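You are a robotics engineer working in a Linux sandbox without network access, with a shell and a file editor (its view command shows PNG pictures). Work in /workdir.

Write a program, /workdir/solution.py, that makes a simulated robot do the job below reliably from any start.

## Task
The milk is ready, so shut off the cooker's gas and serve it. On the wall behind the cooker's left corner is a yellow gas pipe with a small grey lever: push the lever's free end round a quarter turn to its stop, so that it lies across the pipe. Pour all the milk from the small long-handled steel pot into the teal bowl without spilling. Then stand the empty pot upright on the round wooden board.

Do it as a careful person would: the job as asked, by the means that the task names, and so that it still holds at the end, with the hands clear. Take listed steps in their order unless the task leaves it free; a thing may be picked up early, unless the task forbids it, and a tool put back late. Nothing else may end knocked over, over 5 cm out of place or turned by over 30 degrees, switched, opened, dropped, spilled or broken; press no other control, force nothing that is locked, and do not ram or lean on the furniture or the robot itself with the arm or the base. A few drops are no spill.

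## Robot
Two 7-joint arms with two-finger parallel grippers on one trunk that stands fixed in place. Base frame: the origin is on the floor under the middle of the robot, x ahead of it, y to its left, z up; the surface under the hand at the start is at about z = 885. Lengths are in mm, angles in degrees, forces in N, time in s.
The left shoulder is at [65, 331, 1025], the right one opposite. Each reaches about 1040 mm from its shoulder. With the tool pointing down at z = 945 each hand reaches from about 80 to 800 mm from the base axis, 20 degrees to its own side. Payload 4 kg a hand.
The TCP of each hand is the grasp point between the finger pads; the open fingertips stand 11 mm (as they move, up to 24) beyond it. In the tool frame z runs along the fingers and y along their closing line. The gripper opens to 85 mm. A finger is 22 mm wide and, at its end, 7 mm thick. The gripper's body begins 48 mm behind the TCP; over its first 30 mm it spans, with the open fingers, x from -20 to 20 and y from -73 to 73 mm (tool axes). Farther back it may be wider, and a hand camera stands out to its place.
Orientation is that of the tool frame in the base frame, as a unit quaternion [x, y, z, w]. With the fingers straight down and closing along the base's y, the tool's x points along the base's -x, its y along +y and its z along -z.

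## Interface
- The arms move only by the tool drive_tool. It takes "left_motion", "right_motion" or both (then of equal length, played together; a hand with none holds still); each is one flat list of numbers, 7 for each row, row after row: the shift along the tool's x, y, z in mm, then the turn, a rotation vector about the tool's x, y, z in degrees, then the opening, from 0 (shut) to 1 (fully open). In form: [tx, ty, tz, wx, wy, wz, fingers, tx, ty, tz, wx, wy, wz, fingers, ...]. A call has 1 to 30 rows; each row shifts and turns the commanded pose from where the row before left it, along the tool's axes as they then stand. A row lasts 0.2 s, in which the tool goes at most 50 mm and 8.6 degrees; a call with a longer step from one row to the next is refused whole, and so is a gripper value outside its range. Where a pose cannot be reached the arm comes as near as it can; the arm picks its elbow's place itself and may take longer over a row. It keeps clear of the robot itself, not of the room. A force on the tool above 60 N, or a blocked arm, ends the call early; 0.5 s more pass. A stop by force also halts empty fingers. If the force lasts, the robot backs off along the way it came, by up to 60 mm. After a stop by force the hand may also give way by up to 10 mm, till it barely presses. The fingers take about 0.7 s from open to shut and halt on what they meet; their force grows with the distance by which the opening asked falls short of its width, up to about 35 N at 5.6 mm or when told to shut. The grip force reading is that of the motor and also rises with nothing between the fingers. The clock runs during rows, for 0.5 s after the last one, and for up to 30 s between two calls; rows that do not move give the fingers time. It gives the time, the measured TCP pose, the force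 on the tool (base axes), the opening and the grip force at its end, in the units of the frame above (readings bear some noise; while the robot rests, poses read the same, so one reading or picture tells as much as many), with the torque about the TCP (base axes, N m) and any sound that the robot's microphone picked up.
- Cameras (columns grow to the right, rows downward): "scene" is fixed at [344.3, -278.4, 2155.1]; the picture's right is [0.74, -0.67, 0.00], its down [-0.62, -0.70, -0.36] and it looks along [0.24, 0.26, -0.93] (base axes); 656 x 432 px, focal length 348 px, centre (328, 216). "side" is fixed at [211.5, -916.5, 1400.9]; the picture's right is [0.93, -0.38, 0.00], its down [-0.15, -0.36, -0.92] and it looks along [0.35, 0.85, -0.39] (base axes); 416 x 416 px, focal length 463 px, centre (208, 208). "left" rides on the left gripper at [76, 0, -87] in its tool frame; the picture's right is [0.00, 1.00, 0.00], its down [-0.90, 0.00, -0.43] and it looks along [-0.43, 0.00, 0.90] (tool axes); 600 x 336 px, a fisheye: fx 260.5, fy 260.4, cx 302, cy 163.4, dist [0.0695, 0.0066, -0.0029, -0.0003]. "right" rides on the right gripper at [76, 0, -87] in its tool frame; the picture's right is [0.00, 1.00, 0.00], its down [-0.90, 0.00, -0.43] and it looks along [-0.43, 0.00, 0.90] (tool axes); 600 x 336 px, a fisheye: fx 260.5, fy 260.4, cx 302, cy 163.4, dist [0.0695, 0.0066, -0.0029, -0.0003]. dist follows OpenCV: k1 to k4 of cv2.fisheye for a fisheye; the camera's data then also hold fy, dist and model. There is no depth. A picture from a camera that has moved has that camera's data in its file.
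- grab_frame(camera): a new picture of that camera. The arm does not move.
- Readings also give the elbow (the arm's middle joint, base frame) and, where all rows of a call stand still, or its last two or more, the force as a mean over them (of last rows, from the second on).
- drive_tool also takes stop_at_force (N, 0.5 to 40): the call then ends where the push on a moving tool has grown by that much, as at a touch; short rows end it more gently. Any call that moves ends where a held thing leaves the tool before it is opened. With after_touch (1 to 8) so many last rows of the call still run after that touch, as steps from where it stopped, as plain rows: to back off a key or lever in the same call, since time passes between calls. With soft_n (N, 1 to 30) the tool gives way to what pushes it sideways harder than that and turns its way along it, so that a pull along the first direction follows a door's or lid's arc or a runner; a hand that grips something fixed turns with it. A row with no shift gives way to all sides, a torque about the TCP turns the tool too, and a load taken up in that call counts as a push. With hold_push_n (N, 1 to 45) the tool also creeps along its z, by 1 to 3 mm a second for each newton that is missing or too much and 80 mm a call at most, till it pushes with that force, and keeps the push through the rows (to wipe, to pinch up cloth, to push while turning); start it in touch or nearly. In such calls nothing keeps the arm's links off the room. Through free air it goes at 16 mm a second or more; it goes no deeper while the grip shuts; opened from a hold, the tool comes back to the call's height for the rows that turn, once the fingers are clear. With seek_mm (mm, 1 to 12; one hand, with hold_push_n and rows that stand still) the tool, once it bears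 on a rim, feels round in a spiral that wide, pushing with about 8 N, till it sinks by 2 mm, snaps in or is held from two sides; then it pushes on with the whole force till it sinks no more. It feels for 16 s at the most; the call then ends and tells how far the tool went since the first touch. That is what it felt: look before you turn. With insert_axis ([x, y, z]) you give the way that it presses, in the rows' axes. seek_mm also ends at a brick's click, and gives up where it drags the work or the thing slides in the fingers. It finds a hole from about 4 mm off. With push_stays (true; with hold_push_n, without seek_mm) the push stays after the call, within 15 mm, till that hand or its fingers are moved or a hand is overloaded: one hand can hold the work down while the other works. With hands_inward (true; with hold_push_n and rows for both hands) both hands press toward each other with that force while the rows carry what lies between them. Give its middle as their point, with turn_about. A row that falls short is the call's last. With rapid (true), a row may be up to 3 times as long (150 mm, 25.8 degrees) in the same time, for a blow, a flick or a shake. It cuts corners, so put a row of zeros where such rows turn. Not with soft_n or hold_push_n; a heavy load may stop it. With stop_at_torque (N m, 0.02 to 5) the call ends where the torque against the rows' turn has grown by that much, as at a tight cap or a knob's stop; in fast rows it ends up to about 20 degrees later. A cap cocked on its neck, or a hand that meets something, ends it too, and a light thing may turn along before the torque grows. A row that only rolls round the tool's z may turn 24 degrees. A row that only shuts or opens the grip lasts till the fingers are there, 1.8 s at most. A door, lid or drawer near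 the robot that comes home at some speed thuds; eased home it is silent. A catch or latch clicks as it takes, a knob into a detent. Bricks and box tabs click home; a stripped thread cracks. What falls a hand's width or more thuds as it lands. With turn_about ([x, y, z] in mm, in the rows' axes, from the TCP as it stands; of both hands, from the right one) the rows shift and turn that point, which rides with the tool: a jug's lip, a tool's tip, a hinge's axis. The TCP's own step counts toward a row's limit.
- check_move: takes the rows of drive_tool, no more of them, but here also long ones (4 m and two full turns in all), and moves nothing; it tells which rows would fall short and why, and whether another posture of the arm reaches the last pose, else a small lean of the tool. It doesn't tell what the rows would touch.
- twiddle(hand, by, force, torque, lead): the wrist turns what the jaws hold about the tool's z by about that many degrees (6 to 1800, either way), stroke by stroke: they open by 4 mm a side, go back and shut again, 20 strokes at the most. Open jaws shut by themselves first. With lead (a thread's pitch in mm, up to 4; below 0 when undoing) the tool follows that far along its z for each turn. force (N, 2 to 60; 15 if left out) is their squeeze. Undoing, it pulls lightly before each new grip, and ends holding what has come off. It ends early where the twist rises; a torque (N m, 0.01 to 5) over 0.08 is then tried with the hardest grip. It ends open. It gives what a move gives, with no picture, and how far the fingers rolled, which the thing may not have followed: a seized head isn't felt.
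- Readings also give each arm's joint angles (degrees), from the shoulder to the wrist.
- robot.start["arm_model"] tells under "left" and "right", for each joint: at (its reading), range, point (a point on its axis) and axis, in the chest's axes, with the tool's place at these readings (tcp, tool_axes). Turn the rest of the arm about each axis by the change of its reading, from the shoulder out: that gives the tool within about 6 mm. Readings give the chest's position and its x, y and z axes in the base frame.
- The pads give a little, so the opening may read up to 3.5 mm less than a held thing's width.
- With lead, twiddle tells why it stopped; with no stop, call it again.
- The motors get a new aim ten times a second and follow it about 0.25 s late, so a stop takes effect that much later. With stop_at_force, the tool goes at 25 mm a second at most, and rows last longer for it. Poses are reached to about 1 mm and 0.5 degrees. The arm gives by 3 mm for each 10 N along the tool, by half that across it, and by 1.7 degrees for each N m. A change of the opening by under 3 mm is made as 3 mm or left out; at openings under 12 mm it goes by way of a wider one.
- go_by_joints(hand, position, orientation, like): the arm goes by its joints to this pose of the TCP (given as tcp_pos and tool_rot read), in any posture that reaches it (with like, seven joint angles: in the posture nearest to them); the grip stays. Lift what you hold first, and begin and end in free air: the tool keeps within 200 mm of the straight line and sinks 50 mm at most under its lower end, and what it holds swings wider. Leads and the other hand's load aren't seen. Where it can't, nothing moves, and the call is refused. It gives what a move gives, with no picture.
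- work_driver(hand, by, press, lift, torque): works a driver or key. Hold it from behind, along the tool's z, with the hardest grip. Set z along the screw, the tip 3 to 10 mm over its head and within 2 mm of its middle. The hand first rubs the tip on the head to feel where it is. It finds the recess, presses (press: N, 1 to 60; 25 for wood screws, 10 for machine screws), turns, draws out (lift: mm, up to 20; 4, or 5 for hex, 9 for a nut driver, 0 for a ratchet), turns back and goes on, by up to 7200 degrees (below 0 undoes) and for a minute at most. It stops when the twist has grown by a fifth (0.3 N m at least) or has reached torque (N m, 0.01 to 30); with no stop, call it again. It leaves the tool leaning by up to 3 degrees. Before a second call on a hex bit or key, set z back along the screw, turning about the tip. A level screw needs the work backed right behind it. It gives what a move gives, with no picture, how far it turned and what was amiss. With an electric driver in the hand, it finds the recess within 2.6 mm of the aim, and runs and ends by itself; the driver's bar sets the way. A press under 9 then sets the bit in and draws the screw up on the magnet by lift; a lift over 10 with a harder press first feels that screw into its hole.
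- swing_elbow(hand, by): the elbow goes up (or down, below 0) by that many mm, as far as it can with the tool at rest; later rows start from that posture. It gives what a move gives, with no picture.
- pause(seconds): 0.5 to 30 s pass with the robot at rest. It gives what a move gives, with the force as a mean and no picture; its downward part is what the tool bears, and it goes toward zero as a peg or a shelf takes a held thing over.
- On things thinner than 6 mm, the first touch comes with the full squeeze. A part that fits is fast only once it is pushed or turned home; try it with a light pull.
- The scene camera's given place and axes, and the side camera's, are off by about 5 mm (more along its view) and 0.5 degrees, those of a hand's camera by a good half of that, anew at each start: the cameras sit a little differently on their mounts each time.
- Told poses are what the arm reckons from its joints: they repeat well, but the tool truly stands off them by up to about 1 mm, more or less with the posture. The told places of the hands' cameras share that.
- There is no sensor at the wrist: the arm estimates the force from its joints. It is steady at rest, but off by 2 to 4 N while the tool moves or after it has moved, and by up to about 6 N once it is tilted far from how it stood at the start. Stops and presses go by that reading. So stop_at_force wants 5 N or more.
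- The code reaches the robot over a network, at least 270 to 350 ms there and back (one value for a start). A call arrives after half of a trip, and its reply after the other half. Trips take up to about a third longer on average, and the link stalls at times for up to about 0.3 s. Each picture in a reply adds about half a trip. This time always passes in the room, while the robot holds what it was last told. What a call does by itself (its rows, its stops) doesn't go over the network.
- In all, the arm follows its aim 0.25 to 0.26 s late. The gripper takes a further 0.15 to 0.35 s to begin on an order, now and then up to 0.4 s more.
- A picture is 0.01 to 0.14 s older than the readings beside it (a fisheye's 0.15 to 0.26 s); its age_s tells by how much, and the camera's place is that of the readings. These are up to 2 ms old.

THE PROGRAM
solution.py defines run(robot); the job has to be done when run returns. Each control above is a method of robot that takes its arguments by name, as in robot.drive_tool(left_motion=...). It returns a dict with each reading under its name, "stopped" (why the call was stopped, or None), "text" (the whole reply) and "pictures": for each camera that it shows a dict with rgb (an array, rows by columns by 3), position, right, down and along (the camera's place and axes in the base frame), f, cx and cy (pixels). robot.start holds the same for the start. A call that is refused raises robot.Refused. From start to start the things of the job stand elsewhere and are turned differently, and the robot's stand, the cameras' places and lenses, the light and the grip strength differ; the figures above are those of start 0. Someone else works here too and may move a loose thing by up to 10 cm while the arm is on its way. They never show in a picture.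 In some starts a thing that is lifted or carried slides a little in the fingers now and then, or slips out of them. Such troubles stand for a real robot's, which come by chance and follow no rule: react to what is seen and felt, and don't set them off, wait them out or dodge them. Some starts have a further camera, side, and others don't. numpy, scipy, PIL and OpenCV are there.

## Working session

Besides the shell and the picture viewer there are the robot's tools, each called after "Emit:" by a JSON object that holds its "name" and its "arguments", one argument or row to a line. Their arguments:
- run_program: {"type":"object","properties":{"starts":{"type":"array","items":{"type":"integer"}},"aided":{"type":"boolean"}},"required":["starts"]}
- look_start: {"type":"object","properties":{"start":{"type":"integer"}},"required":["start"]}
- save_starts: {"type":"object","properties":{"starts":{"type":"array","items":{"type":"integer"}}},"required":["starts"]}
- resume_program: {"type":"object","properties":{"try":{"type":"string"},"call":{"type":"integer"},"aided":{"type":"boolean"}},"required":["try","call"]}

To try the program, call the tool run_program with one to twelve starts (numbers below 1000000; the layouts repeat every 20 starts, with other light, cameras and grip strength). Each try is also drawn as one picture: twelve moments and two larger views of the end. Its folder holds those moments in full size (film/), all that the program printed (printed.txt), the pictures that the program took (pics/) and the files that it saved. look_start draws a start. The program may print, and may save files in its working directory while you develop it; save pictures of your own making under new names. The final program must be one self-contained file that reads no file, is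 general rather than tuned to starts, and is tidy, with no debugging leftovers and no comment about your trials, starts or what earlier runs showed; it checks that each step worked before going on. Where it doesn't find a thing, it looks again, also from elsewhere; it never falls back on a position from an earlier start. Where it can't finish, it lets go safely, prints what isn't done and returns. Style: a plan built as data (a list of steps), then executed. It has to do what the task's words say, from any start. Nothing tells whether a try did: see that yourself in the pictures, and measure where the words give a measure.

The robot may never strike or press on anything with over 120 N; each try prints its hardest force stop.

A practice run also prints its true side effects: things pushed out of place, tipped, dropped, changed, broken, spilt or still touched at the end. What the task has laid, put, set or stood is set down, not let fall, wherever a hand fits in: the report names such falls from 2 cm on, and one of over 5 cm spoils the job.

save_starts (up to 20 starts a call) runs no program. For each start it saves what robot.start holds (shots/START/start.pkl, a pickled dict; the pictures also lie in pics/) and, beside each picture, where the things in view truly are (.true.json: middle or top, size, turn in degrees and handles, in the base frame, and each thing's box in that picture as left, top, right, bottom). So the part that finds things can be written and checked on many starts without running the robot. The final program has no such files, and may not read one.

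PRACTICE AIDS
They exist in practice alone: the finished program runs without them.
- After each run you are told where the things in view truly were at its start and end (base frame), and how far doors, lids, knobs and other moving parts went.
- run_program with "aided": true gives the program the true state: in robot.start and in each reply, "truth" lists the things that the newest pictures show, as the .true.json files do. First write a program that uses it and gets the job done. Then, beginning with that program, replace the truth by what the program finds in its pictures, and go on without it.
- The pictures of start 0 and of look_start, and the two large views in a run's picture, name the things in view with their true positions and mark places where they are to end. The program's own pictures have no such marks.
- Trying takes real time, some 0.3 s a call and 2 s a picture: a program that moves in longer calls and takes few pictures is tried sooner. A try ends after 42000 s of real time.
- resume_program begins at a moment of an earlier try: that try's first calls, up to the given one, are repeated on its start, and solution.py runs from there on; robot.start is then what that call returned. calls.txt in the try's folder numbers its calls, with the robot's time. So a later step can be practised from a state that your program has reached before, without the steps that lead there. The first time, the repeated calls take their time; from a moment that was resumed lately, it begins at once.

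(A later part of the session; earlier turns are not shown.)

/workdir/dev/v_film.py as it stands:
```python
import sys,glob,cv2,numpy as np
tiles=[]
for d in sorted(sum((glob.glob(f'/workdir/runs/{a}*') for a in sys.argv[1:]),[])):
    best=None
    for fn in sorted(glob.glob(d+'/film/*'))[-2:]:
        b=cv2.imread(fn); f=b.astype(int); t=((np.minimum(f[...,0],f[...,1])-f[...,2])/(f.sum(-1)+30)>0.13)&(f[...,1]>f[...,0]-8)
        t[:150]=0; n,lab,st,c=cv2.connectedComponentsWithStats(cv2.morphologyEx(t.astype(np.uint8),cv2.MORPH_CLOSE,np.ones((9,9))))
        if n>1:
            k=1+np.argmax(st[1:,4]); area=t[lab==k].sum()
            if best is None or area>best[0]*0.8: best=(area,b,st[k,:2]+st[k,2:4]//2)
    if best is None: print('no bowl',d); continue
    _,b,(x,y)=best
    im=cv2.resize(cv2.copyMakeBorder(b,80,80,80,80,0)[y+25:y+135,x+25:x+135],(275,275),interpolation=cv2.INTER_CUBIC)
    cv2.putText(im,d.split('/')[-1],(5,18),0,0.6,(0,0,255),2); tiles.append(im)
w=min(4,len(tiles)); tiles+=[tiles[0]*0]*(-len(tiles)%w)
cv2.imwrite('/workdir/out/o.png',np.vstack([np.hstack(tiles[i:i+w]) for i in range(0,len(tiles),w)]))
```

Emit:
{"name": "run_program", "arguments": {
  "starts": [140,142,143,144,145,148,149,150,151,153,156,158]
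}}

```text
start 140: the program ran to its end; ended at 214 s after 101 calls; force stops 0; side effects: none; picture: runs/043_start140/film.png
truly, at the start (base frame, mm): cooker gas valve middle [828.0, 510.0, 1035.0], turned to 90.0 degrees (shut 0.0, open 90.0); small pot middle [685.0, -40.0, 948.0], turned 0.0 degrees; bowl middle [398.0, -382.0, 922.0], turned 47.0 degrees; round serving board middle [621.0, -332.0, 898.0], turned -20.0 degrees; french door lever middle [220.0, 576.0, 930.0], turned to -0.0 degrees (shut 0.0, open 40.0); right french door middle [494.0, 605.0, 972.0], turned to 96.0 degrees (shut 0.0, open 100.0); kettle lid middle [457.0, 243.0, 1022.0], turned 80.0 degrees; front right burner knob middle [290.0, -100.0, 815.0], turned to 0.0 degrees (shut 0.0, open 160.0); ignition button middle [296.0, -30.0, 815.0], slid to -0.0 (shut 0.0, open 4.0); stove kettle middle [455.0, 230.0, 1002.0], turned 80.0 degrees; back right burner knob middle [290.0, 65.0, 815.0], turned to 0.0 degrees (shut 0.0, open 160.0)
truly, at the end (base frame, mm): cooker gas valve middle [828.0, 495.0, 1020.0], turned to -0.0 degrees (shut 0.0, open 90.0); small pot middle [622.0, -331.0, 939.0], turned 14.0 degrees; bowl middle [398.0, -382.0, 922.0], turned 47.0 degrees; round serving board middle [621.0, -332.0, 898.0], turned -20.0 degrees; right french door middle [494.0, 605.0, 972.0], turned to 96.0 degrees (shut 0.0, open 100.0); pot curtain middle [315.0, -428.0, 802.0], slid to 0.0 (shut 0.0, open 43.0); kettle lid middle [457.0, 243.0, 1022.0], turned 80.0 degrees; stove kettle middle [455.0, 230.0, 1002.0], turned 80.0 degrees; front right burner knob middle [290.0, -100.0, 815.0], turned to 0.0 degrees (shut 0.0, open 160.0); hand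 cream tube middle [621.0, -645.0, 965.0], turned -90.0 degrees; small basket middle [646.0, -635.0, 933.0], turned -90.0 degrees; pudding box middle [671.0, -625.0, 945.0], turned -80.0 degrees; water heater pilot button middle [420.0, -816.0, 1012.0], slid to -0.0 (shut 0.0, open 7.0); oil bottle middle [776.0, -390.0, 1005.0], turned -90.0 degrees
truly, parts that move: cooker gas valve turns from 0 (shut) to 90 (open) degrees: 90 at the start, -0 to 90 on the way, -0 at the end; french door lever turns from 0 (shut) to 40 (open) degrees: -0 at the start, -0 to -0 on the way, -0 at the end; right french door turns from 0 (shut) to 100 (open) degrees: 96 at the start, 96 to 96 on the way, 96 at the end; front right burner knob turns from 0 (shut) to 160 (open) degrees: 0 at the start, 0 to 0 on the way, 0 at the end; ignition button slides from 0 (shut) to 4 (open) mm: -0 at the start, -0 to -0 on the way, -0 at the end; back right burner knob turns from 0 (shut) to 160 (open) degrees: 0 at the start, 0 to 0 on the way, 0 at the end; back left burner knob turns from 0 (shut) to 160 (open) degrees: 0 at the start, 0 to 0 on the way, 0 at the end; pot curtain slides from 0 (shut) to 43 (open) mm: 0 at the start, 0 to 0 on the way, 0 at the end
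done: find the cooker
done: shut the gas valve
done: pour the milk into the bowl
done: stand the pot on the board
  trouble: the milk is not to be seen in the bowl
done: see the milk in the bowl

start 142: the program ran to its end; ended at 190 s after 86 calls; force stops 0; side effects: none; picture: runs/043_start142/film.png
truly, at the start (base frame, mm): cooker gas valve middle [878.0, 460.0, 1035.0], turned to 90.0 degrees (shut 0.0, open 90.0); small pot middle [735.0, -90.0, 948.0], turned 0.0 degrees; bowl middle [476.0, -501.0, 922.0], turned 36.0 degrees; round serving board middle [701.0, -376.0, 898.0], turned -90.0 degrees; french door lever middle [270.0, 526.0, 930.0], turned to -0.0 degrees (shut 0.0, open 40.0); kettle lid middle [507.0, 193.0, 1022.0], turned 80.0 degrees; stove kettle middle [505.0, 180.0, 1002.0], turned 80.0 degrees; right french door middle [544.0, 555.0, 972.0], turned to 96.0 degrees (shut 0.0, open 100.0); ignition button middle [346.0, -80.0, 815.0], slid to -0.0 (shut 0.0, open 4.0); front right burner knob middle [340.0, -150.0, 815.0], turned to 0.0 degrees (shut 0.0, open 160.0); back right burner knob middle [340.0, 15.0, 815.0], turned to 0.0 degrees (shut 0.0, open 160.0)
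truly, at the end (base frame, mm): cooker gas valve middle [878.0, 445.0, 1020.0], turned to -0.0 degrees (shut 0.0, open 90.0); small pot middle [705.0, -380.0, 939.0], turned -16.0 degrees; bowl middle [476.0, -501.0, 922.0], turned 35.0 degrees; round serving board middle [701.0, -376.0, 898.0], turned -90.0 degrees; oil bottle middle [828.0, -440.0, 1005.0], turned -90.0 degrees; vinegar bottle middle [828.0, -510.0, 1000.0], turned -80.0 degrees; right french door middle [544.0, 555.0, 972.0], turned to 96.0 degrees (shut 0.0, open 100.0); fig jam jar middle [848.0, -595.0, 947.0], turned -90.0 degrees; kettle lid middle [507.0, 193.0, 1022.0], turned 80.0 degrees; stove kettle middle [505.0, 180.0, 1002.0], turned 80.0 degrees; pudding box middle [723.0, -675.0, 945.0], turned -80.0 degrees; small basket middle [698.0, -685.0, 933.0], turned -90.0 degrees; hand cream tube middle [673.0, -695.0, 965.0], turned -90.0 degrees; front right burner knob middle [340.0, -150.0, 815.0], turned to 0.0 degrees (shut 0.0, open 160.0)
truly, parts that move: cooker gas valve turns from 0 (shut) to 90 (open) degrees: 90 at the start, -0 to 90 on the way, -0 at the end; french door lever turns from 0 (shut) to 40 (open) degrees: -0 at the start, -0 to -0 on the way, -0 at the end; right french door turns from 0 (shut) to 100 (open) degrees: 96 at the start, 96 to 96 on the way, 96 at the end; ignition button slides from 0 (shut) to 4 (open) mm: -0 at the start, -0 to -0 on the way, -0 at the end; front right burner knob turns from 0 (shut) to 160 (open) degrees: 0 at the start, 0 to 0 on the way, 0 at the end; back right burner knob turns from 0 (shut) to 160 (open) degrees: 0 at the start, 0 to 0 on the way, 0 at the end; back left burner knob turns from 0 (shut) to 160 (open)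 degrees: 0 at the start, 0 to 0 on the way, 0 at the end; front left burner knob turns from 0 (shut) to 160 (open) degrees: 0 at the start, 0 to 0 on the way, 0 at the end
done: find the cooker
done: shut the gas valve
done: pour the milk into the bowl
done: stand the pot on the board
done: see the milk in the bowl

start 143: the program ran to its end; ended at 205 s after 96 calls; force stops 0; side effects: none; picture: runs/043_start143/film.png
truly, at the start (base frame, mm): cooker gas valve middle [878.0, 460.0, 1035.0], turned to 90.0 degrees (shut 0.0, open 90.0); small pot middle [735.0, -90.0, 948.0], turned 0.0 degrees; bowl middle [377.0, -330.0, 922.0], turned -90.0 degrees; round serving board middle [558.0, -427.0, 898.0], turned 88.0 degrees; french door lever middle [270.0, 526.0, 930.0], turned to -0.0 degrees (shut 0.0, open 40.0); front right burner knob middle [340.0, -150.0, 815.0], turned to 0.0 degrees (shut 0.0, open 160.0); ignition button middle [346.0, -80.0, 815.0], slid to -0.0 (shut 0.0, open 4.0); back right burner knob middle [340.0, 15.0, 815.0], turned to 0.0 degrees (shut 0.0, open 160.0); kettle lid middle [507.0, 193.0, 1022.0], turned 80.0 degrees; right french door middle [544.0, 555.0, 972.0], turned to 96.0 degrees (shut 0.0, open 100.0); stove kettle middle [505.0, 180.0, 1002.0], turned 80.0 degrees
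truly, at the end (base frame, mm): cooker gas valve middle [878.0, 445.0, 1020.0], turned to -0.0 degrees (shut 0.0, open 90.0); small pot middle [561.0, -432.0, 939.0], turned -18.0 degrees; bowl middle [377.0, -330.0, 922.0], turned -90.0 degrees; round serving board middle [558.0, -427.0, 898.0], turned 88.0 degrees; right french door middle [544.0, 555.0, 972.0], turned to 96.0 degrees (shut 0.0, open 100.0); front right burner knob middle [340.0, -150.0, 815.0], turned to 0.0 degrees (shut 0.0, open 160.0); ignition button middle [346.0, -80.0, 815.0], slid to -0.0 (shut 0.0, open 4.0); kettle lid middle [507.0, 193.0, 1022.0], turned 80.0 degrees; stove kettle middle [505.0, 180.0, 1002.0], turned 80.0 degrees; oil bottle middle [707.0, -440.0, 1005.0], turned -90.0 degrees; back right burner knob middle [340.0, 15.0, 815.0], turned to 0.0 degrees (shut 0.0, open 160.0); vinegar bottle middle [707.0, -510.0, 1000.0], turned -80.0 degrees
truly, parts that move: cooker gas valve turns from 0 (shut) to 90 (open) degrees: 90 at the start, -0 to 90 on the way, -0 at the end; french door lever turns from 0 (shut) to 40 (open) degrees: -0 at the start, -0 to -0 on the way, -0 at the end; front right burner knob turns from 0 (shut) to 160 (open) degrees: 0 at the start, 0 to 0 on the way, 0 at the end; ignition button slides from 0 (shut) to 4 (open) mm: -0 at the start, -0 to -0 on the way, -0 at the end; back right burner knob turns from 0 (shut) to 160 (open) degrees: 0 at the start, 0 to 0 on the way, 0 at the end; right french door turns from 0 (shut) to 100 (open) degrees: 96 at the start, 96 to 96 on the way, 96 at the end; back left burner knob turns from 0 (shut) to 160 (open) degrees: 0 at the start, 0 to 0 on the way, 0 at the end; detergent pump slides from 0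 (shut) to 12 (open) mm: -0 at the start, -0 to -0 on the way, -0 at the end
done: find the cooker
done: shut the gas valve
done: pour the milk into the bowl
done: stand the pot on the board
  trouble: the milk is not to be seen in the bowl
done: see the milk in the bowl

start 144: the program ran to its end; ended at 186 s after 85 calls; force stops 0; side effects: none; picture: runs/043_start144/film.png
truly, at the start (base frame, mm): cooker gas valve middle [778.0, 460.0, 1035.0], turned to 90.0 degrees (shut 0.0, open 90.0); small pot middle [635.0, -90.0, 948.0], turned 0.0 degrees; bowl middle [382.0, -482.0, 922.0], turned -18.0 degrees; round serving board middle [615.0, -319.0, 898.0], turned 84.0 degrees; kettle lid middle [407.0, 193.0, 1022.0], turned 80.0 degrees; stove kettle middle [405.0, 180.0, 1002.0], turned 80.0 degrees; front left burner knob middle [240.0, 180.0, 815.0], turned to 0.0 degrees (shut 0.0, open 160.0); front right burner knob middle [240.0, -150.0, 815.0], turned to 0.0 degrees (shut 0.0, open 160.0); back left burner knob middle [240.0, 110.0, 815.0], turned to 0.0 degrees (shut 0.0, open 160.0); ignition button middle [246.0, -80.0, 815.0], slid to -0.0 (shut 0.0, open 4.0); oven knob middle [240.0, 265.0, 815.0], turned to 0.0 degrees (shut 0.0, open 210.0); back right burner knob middle [240.0, 15.0, 815.0], turned to 0.0 degrees (shut 0.0, open 160.0)
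truly, at the end (base frame, mm): cooker gas valve middle [778.0, 445.0, 1020.0], turned to -0.0 degrees (shut 0.0, open 90.0); small pot middle [616.0, -320.0, 939.0], turned -31.0 degrees; bowl middle [382.0, -482.0, 922.0], turned -18.0 degrees; round serving board middle [615.0, -319.0, 898.0], turned 84.0 degrees; oil bottle middle [745.0, -440.0, 1005.0], turned -90.0 degrees; right french door middle [444.0, 555.0, 972.0], turned to 96.0 degrees (shut 0.0, open 100.0); vinegar bottle middle [745.0, -510.0, 1000.0], turned -80.0 degrees; kettle lid middle [407.0, 193.0, 1022.0], turned 80.0 degrees; stove kettle middle [405.0, 180.0, 1002.0], turned 80.0 degrees; fig jam jar middle [765.0, -595.0, 947.0], turned -90.0 degrees; pudding box middle [640.0, -675.0, 945.0], turned -80.0 degrees
truly, parts that move: cooker gas valve turns from 0 (shut) to 90 (open) degrees: 90 at the start, -0 to 90 on the way, -0 at the end; front left burner knob turns from 0 (shut) to 160 (open) degrees: 0 at the start, 0 to 0 on the way, 0 at the end; front right burner knob turns from 0 (shut) to 160 (open) degrees: 0 at the start, 0 to 0 on the way, 0 at the end; back left burner knob turns from 0 (shut) to 160 (open) degrees: 0 at the start, 0 to 0 on the way, 0 at the end; ignition button slides from 0 (shut) to 4 (open) mm: -0 at the start, -0 to -0 on the way, -0 at the end; oven knob turns from 0 (shut) to 210 (open) degrees: 0 at the start, 0 to 0 on the way, 0 at the end; back right burner knob turns from 0 (shut) to 160 (open) degrees: 0 at the start, 0 to 0 on the way, 0 at the end; right french door turns from 0 (shut) to 100 (open) degrees: 96 at the start, 96 to 96 on the way, 96 at the end
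done: find the cooker
done: shut the gas valve
done: pour the milk into the bowl
done: stand the pot on the board
done: see the milk in the bowl

start 145: the program ran to its end; ended at 212 s after 101 calls; force stops 0; side effects: none; picture: runs/043_start145/film.png
truly, at the start (base frame, mm): cooker gas valve middle [878.0, 460.0, 1035.0], turned to 90.0 degrees (shut 0.0, open 90.0); small pot middle [735.0, -90.0, 948.0], turned 0.0 degrees; bowl middle [378.0, -330.0, 922.0], turned -90.0 degrees; round serving board middle [565.0, -415.0, 898.0], turned 7.0 degrees; french door lever middle [270.0, 526.0, 930.0], turned to -0.0 degrees (shut 0.0, open 40.0); front right burner knob middle [340.0, -150.0, 815.0], turned to 0.0 degrees (shut 0.0, open 160.0); ignition button middle [346.0, -80.0, 815.0], slid to -0.0 (shut 0.0, open 4.0); right french door middle [544.0, 555.0, 972.0], turned to 96.0 degrees (shut 0.0, open 100.0); kettle lid middle [507.0, 193.0, 1022.0], turned 80.0 degrees; back right burner knob middle [340.0, 15.0, 815.0], turned to 0.0 degrees (shut 0.0, open 160.0); stove kettle middle [505.0, 180.0, 1002.0], turned 80.0 degrees
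truly, at the end (base frame, mm): cooker gas valve middle [878.0, 445.0, 1020.0], turned to -0.0 degrees (shut 0.0, open 90.0); small pot middle [568.0, -418.0, 939.0], turned -29.0 degrees; bowl middle [378.0, -330.0, 922.0], turned -90.0 degrees; round serving board middle [565.0, -415.0, 898.0], turned 7.0 degrees; right french door middle [544.0, 555.0, 972.0], turned to 96.0 degrees (shut 0.0, open 100.0); front right burner knob middle [340.0, -150.0, 815.0], turned to 0.0 degrees (shut 0.0, open 160.0); ignition button middle [346.0, -80.0, 815.0], slid to -0.0 (shut 0.0, open 4.0); kettle lid middle [507.0, 193.0, 1022.0], turned 80.0 degrees; stove kettle middle [505.0, 180.0, 1002.0], turned 80.0 degrees; oil bottle middle [708.0, -440.0, 1005.0], turned -90.0 degrees; back right burner knob middle [340.0, 15.0, 815.0], turned to 0.0 degrees (shut 0.0, open 160.0); vinegar bottle middle [708.0, -510.0, 1000.0], turned -80.0 degrees
truly, parts that move: cooker gas valve turns from 0 (shut) to 90 (open) degrees: 90 at the start, -0 to 90 on the way, -0 at the end; french door lever turns from 0 (shut) to 40 (open) degrees: -0 at the start, -0 to -0 on the way, -0 at the end; front right burner knob turns from 0 (shut) to 160 (open) degrees: 0 at the start, 0 to 0 on the way, 0 at the end; ignition button slides from 0 (shut) to 4 (open) mm: -0 at the start, -0 to -0 on the way, -0 at the end; right french door turns from 0 (shut) to 100 (open) degrees: 96 at the start, 96 to 96 on the way, 96 at the end; back right burner knob turns from 0 (shut) to 160 (open) degrees: 0 at the start, 0 to 0 on the way, 0 at the end; back left burner knob turns from 0 (shut) to 160 (open) degrees: 0 at the start, 0 to 0 on the way, 0 at the end; detergent pump slides from 0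 (shut) to 12 (open) mm: -0 at the start, -0 to -0 on the way, -0 at the end
done: find the cooker
done: shut the gas valve
done: pour the milk into the bowl
done: stand the pot on the board
  trouble: the milk is not to be seen in the bowl
done: see the milk in the bowl

start 148: the program ran to its end; ended at 213 s after 100 calls; force stops 0; side effects: none; picture: runs/043_start148/film.png
truly, at the start (base frame, mm): cooker gas valve middle [928.0, 410.0, 1035.0], turned to 90.0 degrees (shut 0.0, open 90.0); small pot middle [785.0, -140.0, 948.0], turned 0.0 degrees; bowl middle [446.0, -435.0, 922.0], turned 2.0 degrees; round serving board middle [625.0, -431.0, 898.0], turned -97.0 degrees; kettle lid middle [557.0, 143.0, 1022.0], turned 80.0 degrees; stove kettle middle [555.0, 130.0, 1002.0], turned 80.0 degrees; ignition button middle [396.0, -130.0, 815.0], slid to -0.0 (shut 0.0, open 4.0); front right burner knob middle [390.0, -200.0, 815.0], turned to 0.0 degrees (shut 0.0, open 160.0); oven knob middle [390.0, 215.0, 815.0], turned to 0.0 degrees (shut 0.0, open 210.0); front left burner knob middle [390.0, 130.0, 815.0], turned to 0.0 degrees (shut 0.0, open 160.0); french door lever middle [320.0, 476.0, 930.0], turned to -0.0 degrees (shut 0.0, open 40.0); back right burner knob middle [390.0, -35.0, 815.0], turned to 0.0 degrees (shut 0.0, open 160.0); back left burner knob middle [390.0, 60.0, 815.0], turned to 0.0 degrees (shut 0.0, open 160.0)
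truly, at the end (base frame, mm): cooker gas valve middle [928.0, 395.0, 1020.0], turned to -0.0 degrees (shut 0.0, open 90.0); small pot middle [628.0, -433.0, 939.0], turned -18.0 degrees; bowl middle [446.0, -435.0, 922.0], turned 2.0 degrees; round serving board middle [625.0, -431.0, 898.0], turned -97.0 degrees; right french door middle [594.0, 505.0, 972.0], turned to 96.0 degrees (shut 0.0, open 100.0); front right burner knob middle [390.0, -200.0, 815.0], turned to 0.0 degrees (shut 0.0, open 160.0); kettle lid middle [557.0, 143.0, 1022.0], turned 80.0 degrees; stove kettle middle [555.0, 130.0, 1002.0], turned 80.0 degrees; ignition button middle [396.0, -130.0, 815.0], slid to -0.0 (shut 0.0, open 4.0); hand cream tube middle [675.0, -716.0, 965.0], turned -90.0 degrees; oil bottle middle [830.0, -461.0, 1005.0], turned -90.0 degrees; small basket middle [700.0, -706.0, 933.0], turned -90.0 degrees; pudding box middle [725.0, -696.0, 945.0], turned -80.0 degrees; vinegar bottle middle [830.0, -531.0, 1000.0], turned -80.0 degrees
truly, parts that move: cooker gas valve turns from 0 (shut) to 90 (open) degrees: 90 at the start, -0 to 90 on the way, -0 at the end; ignition button slides from 0 (shut) to 4 (open) mm: -0 at the start, -0 to -0 on the way, -0 at the end; front right burner knob turns from 0 (shut) to 160 (open) degrees: 0 at the start, 0 to 0 on the way, 0 at the end; oven knob turns from 0 (shut) to 210 (open) degrees: 0 at the start, 0 to 0 on the way, 0 at the end; front left burner knob turns from 0 (shut) to 160 (open) degrees: 0 at the start, 0 to 0 on the way, 0 at the end; french door lever turns from 0 (shut) to 40 (open) degrees: -0 at the start, -0 to -0 on the way, -0 at the end; back right burner knob turns from 0 (shut) to 160 (open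) degrees: 0 at the start, 0 to 0 on the way, 0 at the end; back left burner knob turns from 0 (shut) to 160 (open) degrees: 0 at the start, 0 to 0 on the way, 0 at the end
done: find the cooker
done: shut the gas valve
done: pour the milk into the bowl
done: stand the pot on the board
  trouble: the milk is not to be seen in the bowl
done: see the milk in the bowl

start 149: the program ran to its end; ended at 203 s after 90 calls; force stops 0; side effects: none; picture: runs/043_start149/film.png
truly, at the start (base frame, mm): cooker gas valve middle [928.0, 410.0, 1035.0], turned to 90.0 degrees (shut 0.0, open 90.0); small pot middle [785.0, -140.0, 948.0], turned 0.0 degrees; bowl middle [523.0, -492.0, 922.0], turned 67.0 degrees; round serving board middle [717.0, -444.0, 898.0], turned 95.0 degrees; right french door middle [594.0, 505.0, 972.0], turned to 96.0 degrees (shut 0.0, open 100.0); french door lever middle [320.0, 476.0, 930.0], turned to -0.0 degrees (shut 0.0, open 40.0); front right burner knob middle [390.0, -200.0, 815.0], turned to 0.0 degrees (shut 0.0, open 160.0); ignition button middle [396.0, -130.0, 815.0], slid to -0.0 (shut 0.0, open 4.0); back right burner knob middle [390.0, -35.0, 815.0], turned to 0.0 degrees (shut 0.0, open 160.0); kettle lid middle [557.0, 143.0, 1022.0], turned 80.0 degrees; stove kettle middle [555.0, 130.0, 1002.0], turned 80.0 degrees
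truly, at the end (base frame, mm): cooker gas valve middle [928.0, 395.0, 1020.0], turned to -0.0 degrees (shut 0.0, open 90.0); small pot middle [717.0, -444.0, 939.0], turned 15.0 degrees; bowl middle [523.0, -492.0, 922.0], turned 67.0 degrees; round serving board middle [717.0, -444.0, 898.0], turned 95.0 degrees; oil bottle middle [869.0, -490.0, 1005.0], turned -90.0 degrees; vinegar bottle middle [869.0, -560.0, 1000.0], turned -80.0 degrees; pudding box middle [764.0, -725.0, 945.0], turned -80.0 degrees; hand cream tube middle [714.0, -745.0, 965.0], turned -90.0 degrees; small basket middle [739.0, -735.0, 933.0], turned -90.0 degrees; fig jam jar middle [889.0, -645.0, 947.0], turned -90.0 degrees; right french door middle [594.0, 505.0, 972.0], turned to 96.0 degrees (shut 0.0, open 100.0); water heater gas valve middle [928.0, -770.0, 1105.0], turned to 90.0 degrees (shut 0.0, open 90.0); pot curtain middle [415.0, -528.0, 802.0], slid to 0.0 (shut 0.0, open 43.0); kettle lid middle [557.0, 143.0, 1022.0], turned 80.0 degrees; stove kettle middle [555.0, 130.0, 1002.0], turned 80.0 degrees
truly, parts that move: cooker gas valve turns from 0 (shut) to 90 (open) degrees: 90 at the start, -0 to 90 on the way, -0 at the end; right french door turns from 0 (shut) to 100 (open) degrees: 96 at the start, 96 to 96 on the way, 96 at the end; french door lever turns from 0 (shut) to 40 (open) degrees: -0 at the start, -0 to -0 on the way, -0 at the end; front right burner knob turns from 0 (shut) to 160 (open) degrees: 0 at the start, 0 to 0 on the way, 0 at the end; ignition button slides from 0 (shut) to 4 (open) mm: -0 at the start, -0 to -0 on the way, -0 at the end; back right burner knob turns from 0 (shut) to 160 (open) degrees: 0 at the start, 0 to 0 on the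 way, 0 at the end; back left burner knob turns from 0 (shut) to 160 (open) degrees: 0 at the start, 0 to 0 on the way, 0 at the end; front left burner knob turns from 0 (shut) to 160 (open) degrees: 0 at the start, 0 to 0 on the way, 0 at the end
done: find the cooker
done: shut the gas valve
done: pour the milk into the bowl
done: stand the pot on the board
done: see the milk in the bowl

start 150: the program ran to its end; ended at 216 s after 101 calls; force stops 0; side effects: none; picture: runs/043_start150/film.png
truly, at the start (base frame, mm): cooker gas valve middle [828.0, 460.0, 1035.0], turned to 90.0 degrees (shut 0.0, open 90.0); small pot middle [685.0, -90.0, 948.0], turned 0.0 degrees; bowl middle [364.0, -383.0, 922.0], turned -117.0 degrees; round serving board middle [699.0, -314.0, 898.0], turned -92.0 degrees; french door lever middle [220.0, 526.0, 930.0], turned to -0.0 degrees (shut 0.0, open 40.0); kettle lid middle [457.0, 193.0, 1022.0], turned 80.0 degrees; right french door middle [494.0, 555.0, 972.0], turned to 96.0 degrees (shut 0.0, open 100.0); stove kettle middle [455.0, 180.0, 1002.0], turned 80.0 degrees; ignition button middle [296.0, -80.0, 815.0], slid to -0.0 (shut 0.0, open 4.0); front right burner knob middle [290.0, -150.0, 815.0], turned to 0.0 degrees (shut 0.0, open 160.0); back right burner knob middle [290.0, 15.0, 815.0], turned to 0.0 degrees (shut 0.0, open 160.0)
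truly, at the end (base frame, mm): cooker gas valve middle [828.0, 445.0, 1020.0], turned to -0.0 degrees (shut 0.0, open 90.0); small pot middle [695.0, -316.0, 939.0], turned -14.0 degrees; bowl middle [364.0, -383.0, 922.0], turned -117.0 degrees; round serving board middle [699.0, -314.0, 898.0], turned -92.0 degrees; right french door middle [494.0, 555.0, 972.0], turned to 96.0 degrees (shut 0.0, open 100.0); front right burner knob middle [290.0, -150.0, 815.0], turned to 0.0 degrees (shut 0.0, open 160.0); kettle lid middle [457.0, 193.0, 1022.0], turned 80.0 degrees; stove kettle middle [455.0, 180.0, 1002.0], turned 80.0 degrees; ignition button middle [296.0, -80.0, 815.0], slid to -0.0 (shut 0.0, open 4.0)
truly, parts that move: cooker gas valve turns from 0 (shut) to 90 (open) degrees: 90 at the start, -0 to 90 on the way, -0 at the end; french door lever turns from 0 (shut) to 40 (open) degrees: -0 at the start, -0 to -0 on the way, -0 at the end; right french door turns from 0 (shut) to 100 (open) degrees: 96 at the start, 96 to 96 on the way, 96 at the end; ignition button slides from 0 (shut) to 4 (open) mm: -0 at the start, -0 to -0 on the way, -0 at the end; front right burner knob turns from 0 (shut) to 160 (open) degrees: 0 at the start, 0 to 0 on the way, 0 at the end; back right burner knob turns from 0 (shut) to 160 (open) degrees: 0 at the start, 0 to 0 on the way, 0 at the end; back left burner knob turns from 0 (shut) to 160 (open) degrees: 0 at the start, 0 to 0 on the way, 0 at the end
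done: find the cooker
done: shut the gas valve
done: pour the milk into the bowl
done: stand the pot on the board
  trouble: the milk is not to be seen in the bowl
done: see the milk in the bowl

start 151: the program ran to its end; ended at 218 s after 102 calls; force stops 0; side effects: none; picture: runs/043_start151/film.png
truly, at the start (base frame, mm): cooker gas valve middle [828.0, 460.0, 1035.0], turned to 90.0 degrees (shut 0.0, open 90.0); small pot middle [685.0, -90.0, 948.0], turned 0.0 degrees; bowl middle [461.0, -375.0, 922.0], turned 146.0 degrees; round serving board middle [671.0, -322.0, 898.0], turned 7.0 degrees; kettle lid middle [457.0, 193.0, 1022.0], turned 80.0 degrees; stove kettle middle [455.0, 180.0, 1002.0], turned 80.0 degrees; front left burner knob middle [290.0, 180.0, 815.0], turned to 0.0 degrees (shut 0.0, open 160.0); back left burner knob middle [290.0, 110.0, 815.0], turned to 0.0 degrees (shut 0.0, open 160.0); ignition button middle [296.0, -80.0, 815.0], slid to -0.0 (shut 0.0, open 4.0); front right burner knob middle [290.0, -150.0, 815.0], turned to 0.0 degrees (shut 0.0, open 160.0); oven knob middle [290.0, 265.0, 815.0], turned to 0.0 degrees (shut 0.0, open 210.0); back right burner knob middle [290.0, 15.0, 815.0], turned to 0.0 degrees (shut 0.0, open 160.0)
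truly, at the end (base frame, mm): cooker gas valve middle [828.0, 445.0, 1020.0], turned to -0.0 degrees (shut 0.0, open 90.0); small pot middle [674.0, -323.0, 939.0], turned -12.0 degrees; bowl middle [461.0, -375.0, 922.0], turned 146.0 degrees; round serving board middle [671.0, -322.0, 898.0], turned 7.0 degrees; oil bottle middle [808.0, -440.0, 1005.0], turned -90.0 degrees; vinegar bottle middle [808.0, -510.0, 1000.0], turned -80.0 degrees; right french door middle [494.0, 555.0, 972.0], turned to 96.0 degrees (shut 0.0, open 100.0); fig jam jar middle [828.0, -595.0, 947.0], turned -90.0 degrees; pudding box middle [703.0, -675.0, 945.0], turned -80.0 degrees; small basket middle [678.0, -685.0, 933.0], turned -90.0 degrees; hand cream tube middle [653.0, -695.0, 965.0], turned -90.0 degrees; kettle lid middle [457.0, 193.0, 1022.0], turned 80.0 degrees; stove kettle middle [455.0, 180.0, 1002.0], turned 80.0 degrees; water heater gas valve middle [828.0, -720.0, 1105.0], turned to 90.0 degrees (shut 0.0, open 90.0); pot curtain middle [315.0, -478.0, 802.0], slid to 0.0 (shut 0.0, open 43.0)
truly, parts that move: cooker gas valve turns from 0 (shut) to 90 (open) degrees: 90 at the start, -0 to 90 on the way, -0 at the end; front left burner knob turns from 0 (shut) to 160 (open) degrees: 0 at the start, 0 to 0 on the way, 0 at the end; back left burner knob turns from 0 (shut) to 160 (open) degrees: 0 at the start, 0 to 0 on the way, 0 at the end; ignition button slides from 0 (shut) to 4 (open) mm: -0 at the start, -0 to -0 on the way, -0 at the end; front right burner knob turns from 0 (shut) to 160 (open) degrees: 0 at the start, 0 to 0 on the way, 0 at the end; oven knob turns from 0 (shut) to 210 (open) degrees: 0 at the start, 0 to 0 on the way, 0 at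 the end; back right burner knob turns from 0 (shut) to 160 (open) degrees: 0 at the start, 0 to 0 on the way, 0 at the end; right french door turns from 0 (shut) to 100 (open) degrees: 96 at the start, 96 to 96 on the way, 96 at the end
done: find the cooker
  trouble: the lever stands at 0 of 90 degrees
done: shut the gas valve
done: pour the milk into the bowl
done: stand the pot on the board
done: see the milk in the bowl

start 153: the program ran to its end; ended at 178 s after 84 calls; force stops 0; side effects: none; picture: runs/043_start153/film.png
truly, at the start (base frame, mm): cooker gas valve middle [778.0, 460.0, 1035.0], turned to 90.0 degrees (shut 0.0, open 90.0); small pot middle [635.0, -90.0, 948.0], turned 0.0 degrees; bowl middle [274.0, -330.0, 922.0], turned -90.0 degrees; round serving board middle [462.0, -394.0, 898.0], turned 170.0 degrees; kettle lid middle [407.0, 193.0, 1022.0], turned 80.0 degrees; stove kettle middle [405.0, 180.0, 1002.0], turned 80.0 degrees; front left burner knob middle [240.0, 180.0, 815.0], turned to 0.0 degrees (shut 0.0, open 160.0); back left burner knob middle [240.0, 110.0, 815.0], turned to 0.0 degrees (shut 0.0, open 160.0); oven knob middle [240.0, 265.0, 815.0], turned to 0.0 degrees (shut 0.0, open 210.0); back right burner knob middle [240.0, 15.0, 815.0], turned to 0.0 degrees (shut 0.0, open 160.0); front right burner knob middle [240.0, -150.0, 815.0], turned to 0.0 degrees (shut 0.0, open 160.0); ignition button middle [246.0, -80.0, 815.0], slid to -0.0 (shut 0.0, open 4.0)
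truly, at the end (base frame, mm): cooker gas valve middle [778.0, 445.0, 1020.0], turned to -0.0 degrees (shut 0.0, open 90.0); small pot middle [464.0, -393.0, 939.0], turned -17.0 degrees; bowl middle [274.0, -330.0, 922.0], turned -90.0 degrees; round serving board middle [462.0, -394.0, 898.0], turned 170.0 degrees; oil bottle middle [604.0, -440.0, 1005.0], turned -90.0 degrees; vinegar bottle middle [604.0, -510.0, 1000.0], turned -80.0 degrees; right french door middle [444.0, 555.0, 972.0], turned to 96.0 degrees (shut 0.0, open 100.0); fig jam jar middle [624.0, -595.0, 947.0], turned -90.0 degrees; kettle lid middle [407.0, 193.0, 1022.0], turned 80.0 degrees; pudding box middle [499.0, -675.0, 945.0], turned -80.0 degrees; stove kettle middle [405.0, 180.0, 1002.0], turned 80.0 degrees; small basket middle [474.0, -685.0, 933.0], turned -90.0 degrees; hand cream tube middle [449.0, -695.0, 965.0], turned -90.0 degrees; detergent pump middle [394.0, -722.0, 1220.0], slid to -0.0 (shut 0.0, open 12.0)
truly, parts that move: cooker gas valve turns from 0 (shut) to 90 (open) degrees: 90 at the start, -0 to 90 on the way, -0 at the end; front left burner knob turns from 0 (shut) to 160 (open) degrees: 0 at the start, 0 to 0 on the way, 0 at the end; back left burner knob turns from 0 (shut) to 160 (open) degrees: 0 at the start, 0 to 0 on the way, 0 at the end; oven knob turns from 0 (shut) to 210 (open) degrees: 0 at the start, 0 to 0 on the way, 0 at the end; back right burner knob turns from 0 (shut) to 160 (open) degrees: 0 at the start, 0 to 0 on the way, 0 at the end; front right burner knob turns from 0 (shut) to 160 (open) degrees: 0 at the start, 0 to 0 on the way, 0 at the end; ignition button slides from 0 (shut) to 4 (open) mm: -0 at the start, -0 to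 -0 on the way, -0 at the end; right french door turns from 0 (shut) to 100 (open) degrees: 96 at the start, 96 to 96 on the way, 96 at the end
done: find the cooker
done: shut the gas valve
done: pour the milk into the bowl
done: stand the pot on the board
done: see the milk in the bowl

start 156: the program ran to its end; ended at 234 s after 96 calls; force stops 0; side effects: none; picture: runs/043_start156/film.png
truly, at the start (base frame, mm): cooker gas valve middle [978.0, 260.0, 1035.0], turned to 90.0 degrees (shut 0.0, open 90.0); small pot middle [835.0, -290.0, 948.0], turned 0.0 degrees; bowl middle [513.0, -583.0, 922.0], turned 113.0 degrees; round serving board middle [807.0, -560.0, 898.0], turned -90.0 degrees; french door lever middle [370.0, 326.0, 930.0], turned to -0.0 degrees (shut 0.0, open 40.0); kettle lid middle [607.0, -7.0, 1022.0], turned 80.0 degrees; stove kettle middle [605.0, -20.0, 1002.0], turned 80.0 degrees; back right burner knob middle [440.0, -185.0, 815.0], turned to 0.0 degrees (shut 0.0, open 160.0); back left burner knob middle [440.0, -90.0, 815.0], turned to 0.0 degrees (shut 0.0, open 160.0); ignition button middle [446.0, -280.0, 815.0], slid to -0.0 (shut 0.0, open 4.0); right french door middle [644.0, 355.0, 972.0], turned to 96.0 degrees (shut 0.0, open 100.0); front right burner knob middle [440.0, -350.0, 815.0], turned to 0.0 degrees (shut 0.0, open 160.0); front left burner knob middle [440.0, -20.0, 815.0], turned to 0.0 degrees (shut 0.0, open 160.0)
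truly, at the end (base frame, mm): cooker gas valve middle [978.0, 245.0, 1020.0], turned to -0.0 degrees (shut 0.0, open 90.0); small pot middle [803.0, -561.0, 939.0], turned -28.0 degrees; bowl middle [513.0, -583.0, 922.0], turned 113.0 degrees; round serving board middle [807.0, -560.0, 898.0], turned -90.0 degrees; right french door middle [644.0, 355.0, 972.0], turned to 96.0 degrees (shut 0.0, open 100.0); front right burner knob middle [440.0, -350.0, 815.0], turned to 0.0 degrees (shut 0.0, open 160.0); kettle lid middle [607.0, -7.0, 1022.0], turned 80.0 degrees; stove kettle middle [605.0, -20.0, 1002.0], turned 80.0 degrees; ignition button middle [446.0, -280.0, 815.0], slid to -0.0 (shut 0.0, open 4.0)
truly, parts that move: cooker gas valve turns from 0 (shut) to 90 (open) degrees: 90 at the start, -0 to 90 on the way, -0 at the end; french door lever turns from 0 (shut) to 40 (open) degrees: -0 at the start, -0 to -0 on the way, -0 at the end; back right burner knob turns from 0 (shut) to 160 (open) degrees: 0 at the start, 0 to 0 on the way, 0 at the end; back left burner knob turns from 0 (shut) to 160 (open) degrees: 0 at the start, 0 to 0 on the way, 0 at the end; ignition button slides from 0 (shut) to 4 (open) mm: -0 at the start, -0 to -0 on the way, -0 at the end; right french door turns from 0 (shut) to 100 (open) degrees: 96 at the start, 96 to 96 on the way, 96 at the end; front right burner knob turns from 0 (shut) to 160 (open) degrees: 0 at the start, 0 to 0 on the way, 0 at the end; front left burner knob turns from 0 (shut) to 160 (open) degrees: 0 at the start, 0 to 0 on the way, 0 at the end
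done: find the cooker
done: shut the gas valve
done: pour the milk into the bowl
done: stand the pot on the board
  trouble: the milk is not to be seen in the bowl
done: see the milk in the bowl

start 158: the program ran to its end; ended at 179 s after 84 calls; force stops 0; side effects: none; picture: runs/043_start158/film.png
truly, at the start (base frame, mm): cooker gas valve middle [778.0, 460.0, 1035.0], turned to 90.0 degrees (shut 0.0, open 90.0); small pot middle [635.0, -90.0, 948.0], turned 0.0 degrees; bowl middle [314.0, -421.0, 922.0], turned 103.0 degrees; round serving board middle [626.0, -321.0, 898.0], turned -171.0 degrees; kettle lid middle [407.0, 193.0, 1022.0], turned 80.0 degrees; stove kettle middle [405.0, 180.0, 1002.0], turned 80.0 degrees; front left burner knob middle [240.0, 180.0, 815.0], turned to 0.0 degrees (shut 0.0, open 160.0); back left burner knob middle [240.0, 110.0, 815.0], turned to 0.0 degrees (shut 0.0, open 160.0); oven knob middle [240.0, 265.0, 815.0], turned to 0.0 degrees (shut 0.0, open 210.0); back right burner knob middle [240.0, 15.0, 815.0], turned to 0.0 degrees (shut 0.0, open 160.0); ignition button middle [246.0, -80.0, 815.0], slid to -0.0 (shut 0.0, open 4.0); front right burner knob middle [240.0, -150.0, 815.0], turned to 0.0 degrees (shut 0.0, open 160.0)
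truly, at the end (base frame, mm): cooker gas valve middle [778.0, 445.0, 1020.0], turned to -0.0 degrees (shut 0.0, open 90.0); small pot middle [628.0, -315.0, 939.0], turned -31.0 degrees; bowl middle [314.0, -421.0, 922.0], turned 103.0 degrees; round serving board middle [626.0, -321.0, 898.0], turned -171.0 degrees; oil bottle middle [761.0, -440.0, 1005.0], turned -90.0 degrees; vinegar bottle middle [761.0, -510.0, 1000.0], turned -80.0 degrees; right french door middle [444.0, 555.0, 972.0], turned to 96.0 degrees (shut 0.0, open 100.0); fig jam jar middle [781.0, -595.0, 947.0], turned -90.0 degrees; pudding box middle [656.0, -675.0, 945.0], turned -80.0 degrees; small basket middle [631.0, -685.0, 933.0], turned -90.0 degrees; hand cream tube middle [606.0, -695.0, 965.0], turned -90.0 degrees; kettle lid middle [407.0, 193.0, 1022.0], turned 80.0 degrees; stove kettle middle [405.0, 180.0, 1002.0], turned 80.0 degrees; pot curtain middle [265.0, -478.0, 802.0], slid to 0.0 (shut 0.0, open 43.0); water heater gas valve middle [778.0, -720.0, 1105.0], turned to 90.0 degrees (shut 0.0, open 90.0); front right burner knob middle [240.0, -150.0, 815.0], turned to 0.0 degrees (shut 0.0, open 160.0)
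truly, parts that move: cooker gas valve turns from 0 (shut) to 90 (open) degrees: 90 at the start, -0 to 90 on the way, -0 at the end; front left burner knob turns from 0 (shut) to 160 (open) degrees: 0 at the start, 0 to 0 on the way, 0 at the end; back left burner knob turns from 0 (shut) to 160 (open) degrees: 0 at the start, 0 to 0 on the way, 0 at the end; oven knob turns from 0 (shut) to 210 (open) degrees: 0 at the start, 0 to 0 on the way, 0 at the end; back right burner knob turns from 0 (shut) to 160 (open) degrees: 0 at the start, 0 to 0 on the way, 0 at the end; ignition button slides from 0 (shut) to 4 (open) mm: -0 at the start, -0 to -0 on the way, -0 at the end; front right burner knob turns from 0 (shut) to 160 (open) degrees: 0 at the start, 0 to 0 on the way, 0 at the end; right french door turns from 0 (shut) to 100 (open) degrees: 96 at the start, 96 to 96 on the way, 96 at the end
done: find the cooker
done: shut the gas valve
done: pour the milk into the bowl
done: stand the pot on the board
done: see the milk in the bowl
```

```bash
cd /workdir/dev; cat v_end.py; python3 v_end.py 043; python3 v_film.py 043; grep -l leant ../runs/043_*/*.txt; ls ../runs/043_start151; cut -c1-220 ../runs/043_start151/calls.txt | head -60
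```

```text
import sys,glob,json,cv2,numpy as np
tiles=[]
for d in sorted(sum((glob.glob(f'/workdir/runs/{a}*') for a in sys.argv[1:]),[])):
    r=sorted(glob.glob(d+'/pics/*_right.png'))[-1]; s=sorted(glob.glob(d+'/pics/*_scene.png'))[-1]
    a=cv2.imread(r)[20:320,100:500]; b=cv2.imread(s)
    f=b.astype(int); t=((np.minimum(f[...,0],f[...,1])-f[...,2])/(f.sum(-1)+30)>0.1).astype(np.uint8)
    n,lab,st,c=cv2.connectedComponentsWithStats(cv2.morphologyEx(t,cv2.MORPH_CLOSE,np.ones((5,5))))
    k=1+np.argmax(st[1:,4]*(np.abs(c[1:]-[328,216]).max(1)<200)); x,y=c[k].astype(int)
    b=cv2.resize(cv2.copyMakeBorder(b,80,80,80,80,0)[y+20:y+120,x+40:x+140],(300,300),interpolation=cv2.INTER_CUBIC)
    im=np.hstack([a,b]); cv2.putText(im,d.split('/')[-1],(5,18),0,0.6,(0,0,255),2); tiles.append(im)
if len(tiles)%2: tiles.append(tiles[0]*0)
cv2.imwrite('/workdir/out/end.png',np.vstack([np.hstack(tiles[i:i+2]) for i in range(0,len(tiles),2)]))
calls.txt
film
film.png
pics
printed.txt
solution.py
1 0.6 s grab_frame
2 1.6 s grab_frame
3 6.1 s go_by_joints
4 8.5 s go_by_joints
5 10.7 s go_by_joints
6 12.7 s go_by_joints
7 14.8 s go_by_joints
8 16.9 s go_by_joints
9 18.2 s pause
10 18.6 s grab_frame
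11 21.2 s drive_tool
12 24.5 s drive_tool
13 26.0 s drive_tool
14 27.5 s drive_tool
15 28.9 s drive_tool
16 30.6 s drive_tool
17 32.1 s drive_tool
18 33.5 s drive_tool
19 35.0 s drive_tool
20 36.5 s drive_tool
21 38.0 s drive_tool
22 39.5 s drive_tool
23 41.0 s drive_tool
24 42.6 s drive_tool
25 44.7 s drive_tool
26 47.2 s drive_tool
27 47.6 s grab_frame
28 50.0 s drive_tool
29 53.3 s drive_tool
30 59.1 s drive_tool
31 60.9 s drive_tool
32 63.0 s drive_tool
33 65.3 s drive_tool
34 65.7 s grab_frame
35 66.3 s grab_frame
36 68.8 s drive_tool
37 72.1 s drive_tool
38 73.7 s drive_tool
39 75.1 s drive_tool
40 76.7 s drive_tool
41 78.1 s drive_tool
42 79.6 s drive_tool
43 81.1 s drive_tool
44 82.6 s drive_tool
45 84.1 s drive_tool
46 85.6 s drive_tool
47 87.1 s drive_tool
48 88.6 s drive_tool
49 90.0 s drive_tool
50 91.5 s drive_tool
51 93.5 s drive_tool
52 95.2 s drive_tool
53 97.3 s drive_tool
54 99.5 s drive_tool
55 99.9 s grab_frame
56 100.6 s grab_frame
57 101.2 s grab_frame
58 133.5 s go_by_joints
59 135.6 s go_by_joints
60 137.7 s go_by_joints
```

View /workdir/out/end.png

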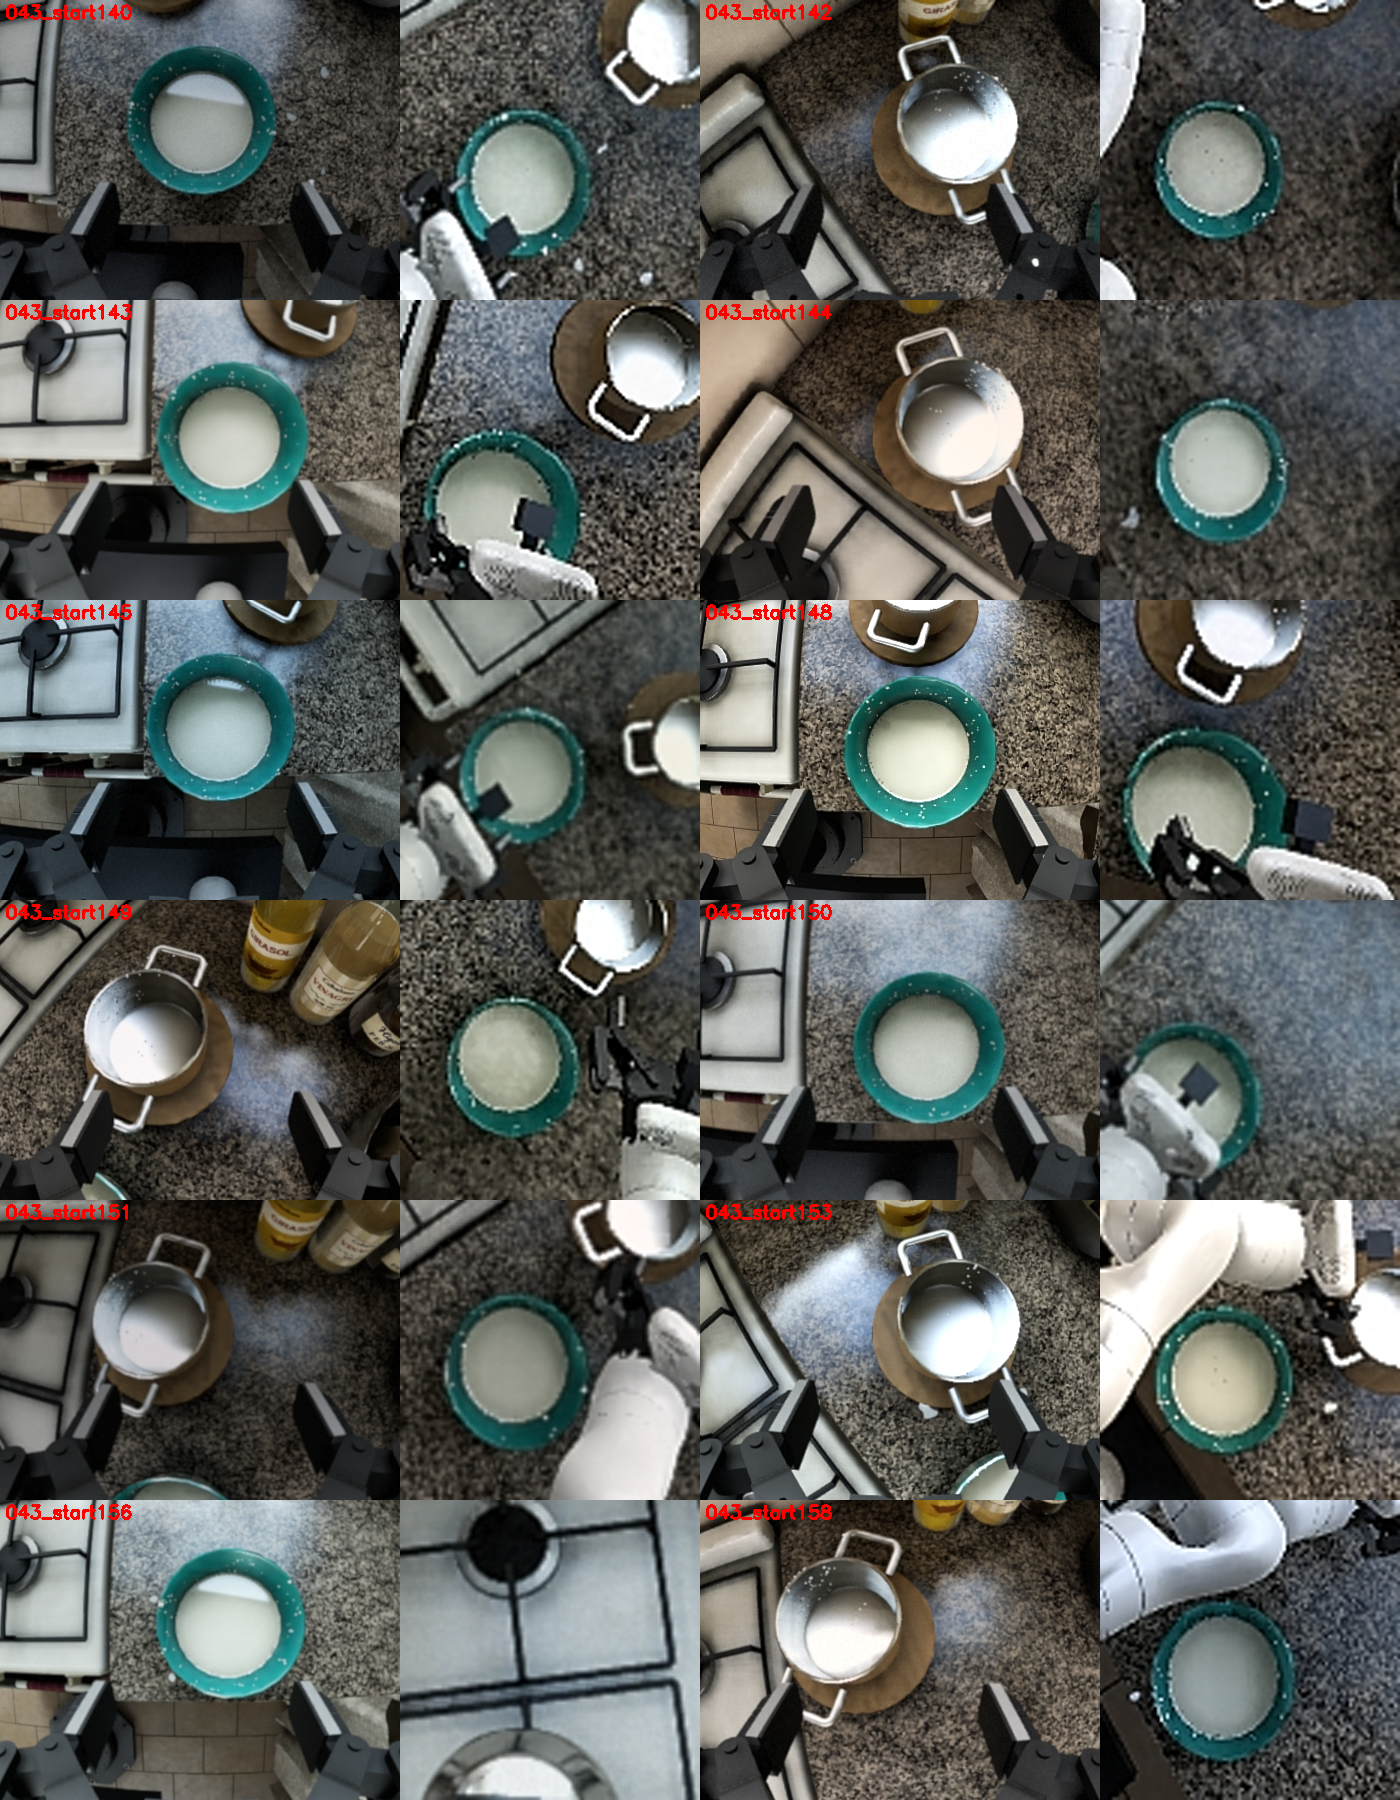

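```bash
cd /workdir/runs/043_start151; ls pics | head -30; python3 - <<'E'
import cv2,glob,numpy as np
fs=sorted(glob.glob('pics/*_left.png'))
print(fs)
ims=[cv2.imread(f) for f in fs]
for im,f in zip(ims,fs): cv2.putText(im,f,(5,18),0,0.6,(0,0,255),2)
if len(ims)%2: ims.append(ims[0]*0)
cv2.imwrite('/workdir/out/l151.png',np.vstack([np.hstack(ims[i:i+2]) for i in range(0,len(ims),2)]))
E
```

```text
000_left.json
000_left.png
000_right.json
000_right.png
000_scene.json
000_scene.png
000_side.json
000_side.png
001_scene.json
001_scene.png
002_right.json
002_right.png
013_left.json
013_left.png
034_left.json
034_left.png
044_left.json
044_left.png
045_left.json
045_left.png
070_left.json
070_left.png
071_right.json
071_right.png
073_scene.json
073_scene.png
082_right.json
082_right.png
085_right.json
085_right.png
['pics/000_left.png', 'pics/013_left.png', 'pics/034_left.png', 'pics/044_left.png', 'pics/045_left.png', 'pics/070_left.png']
```

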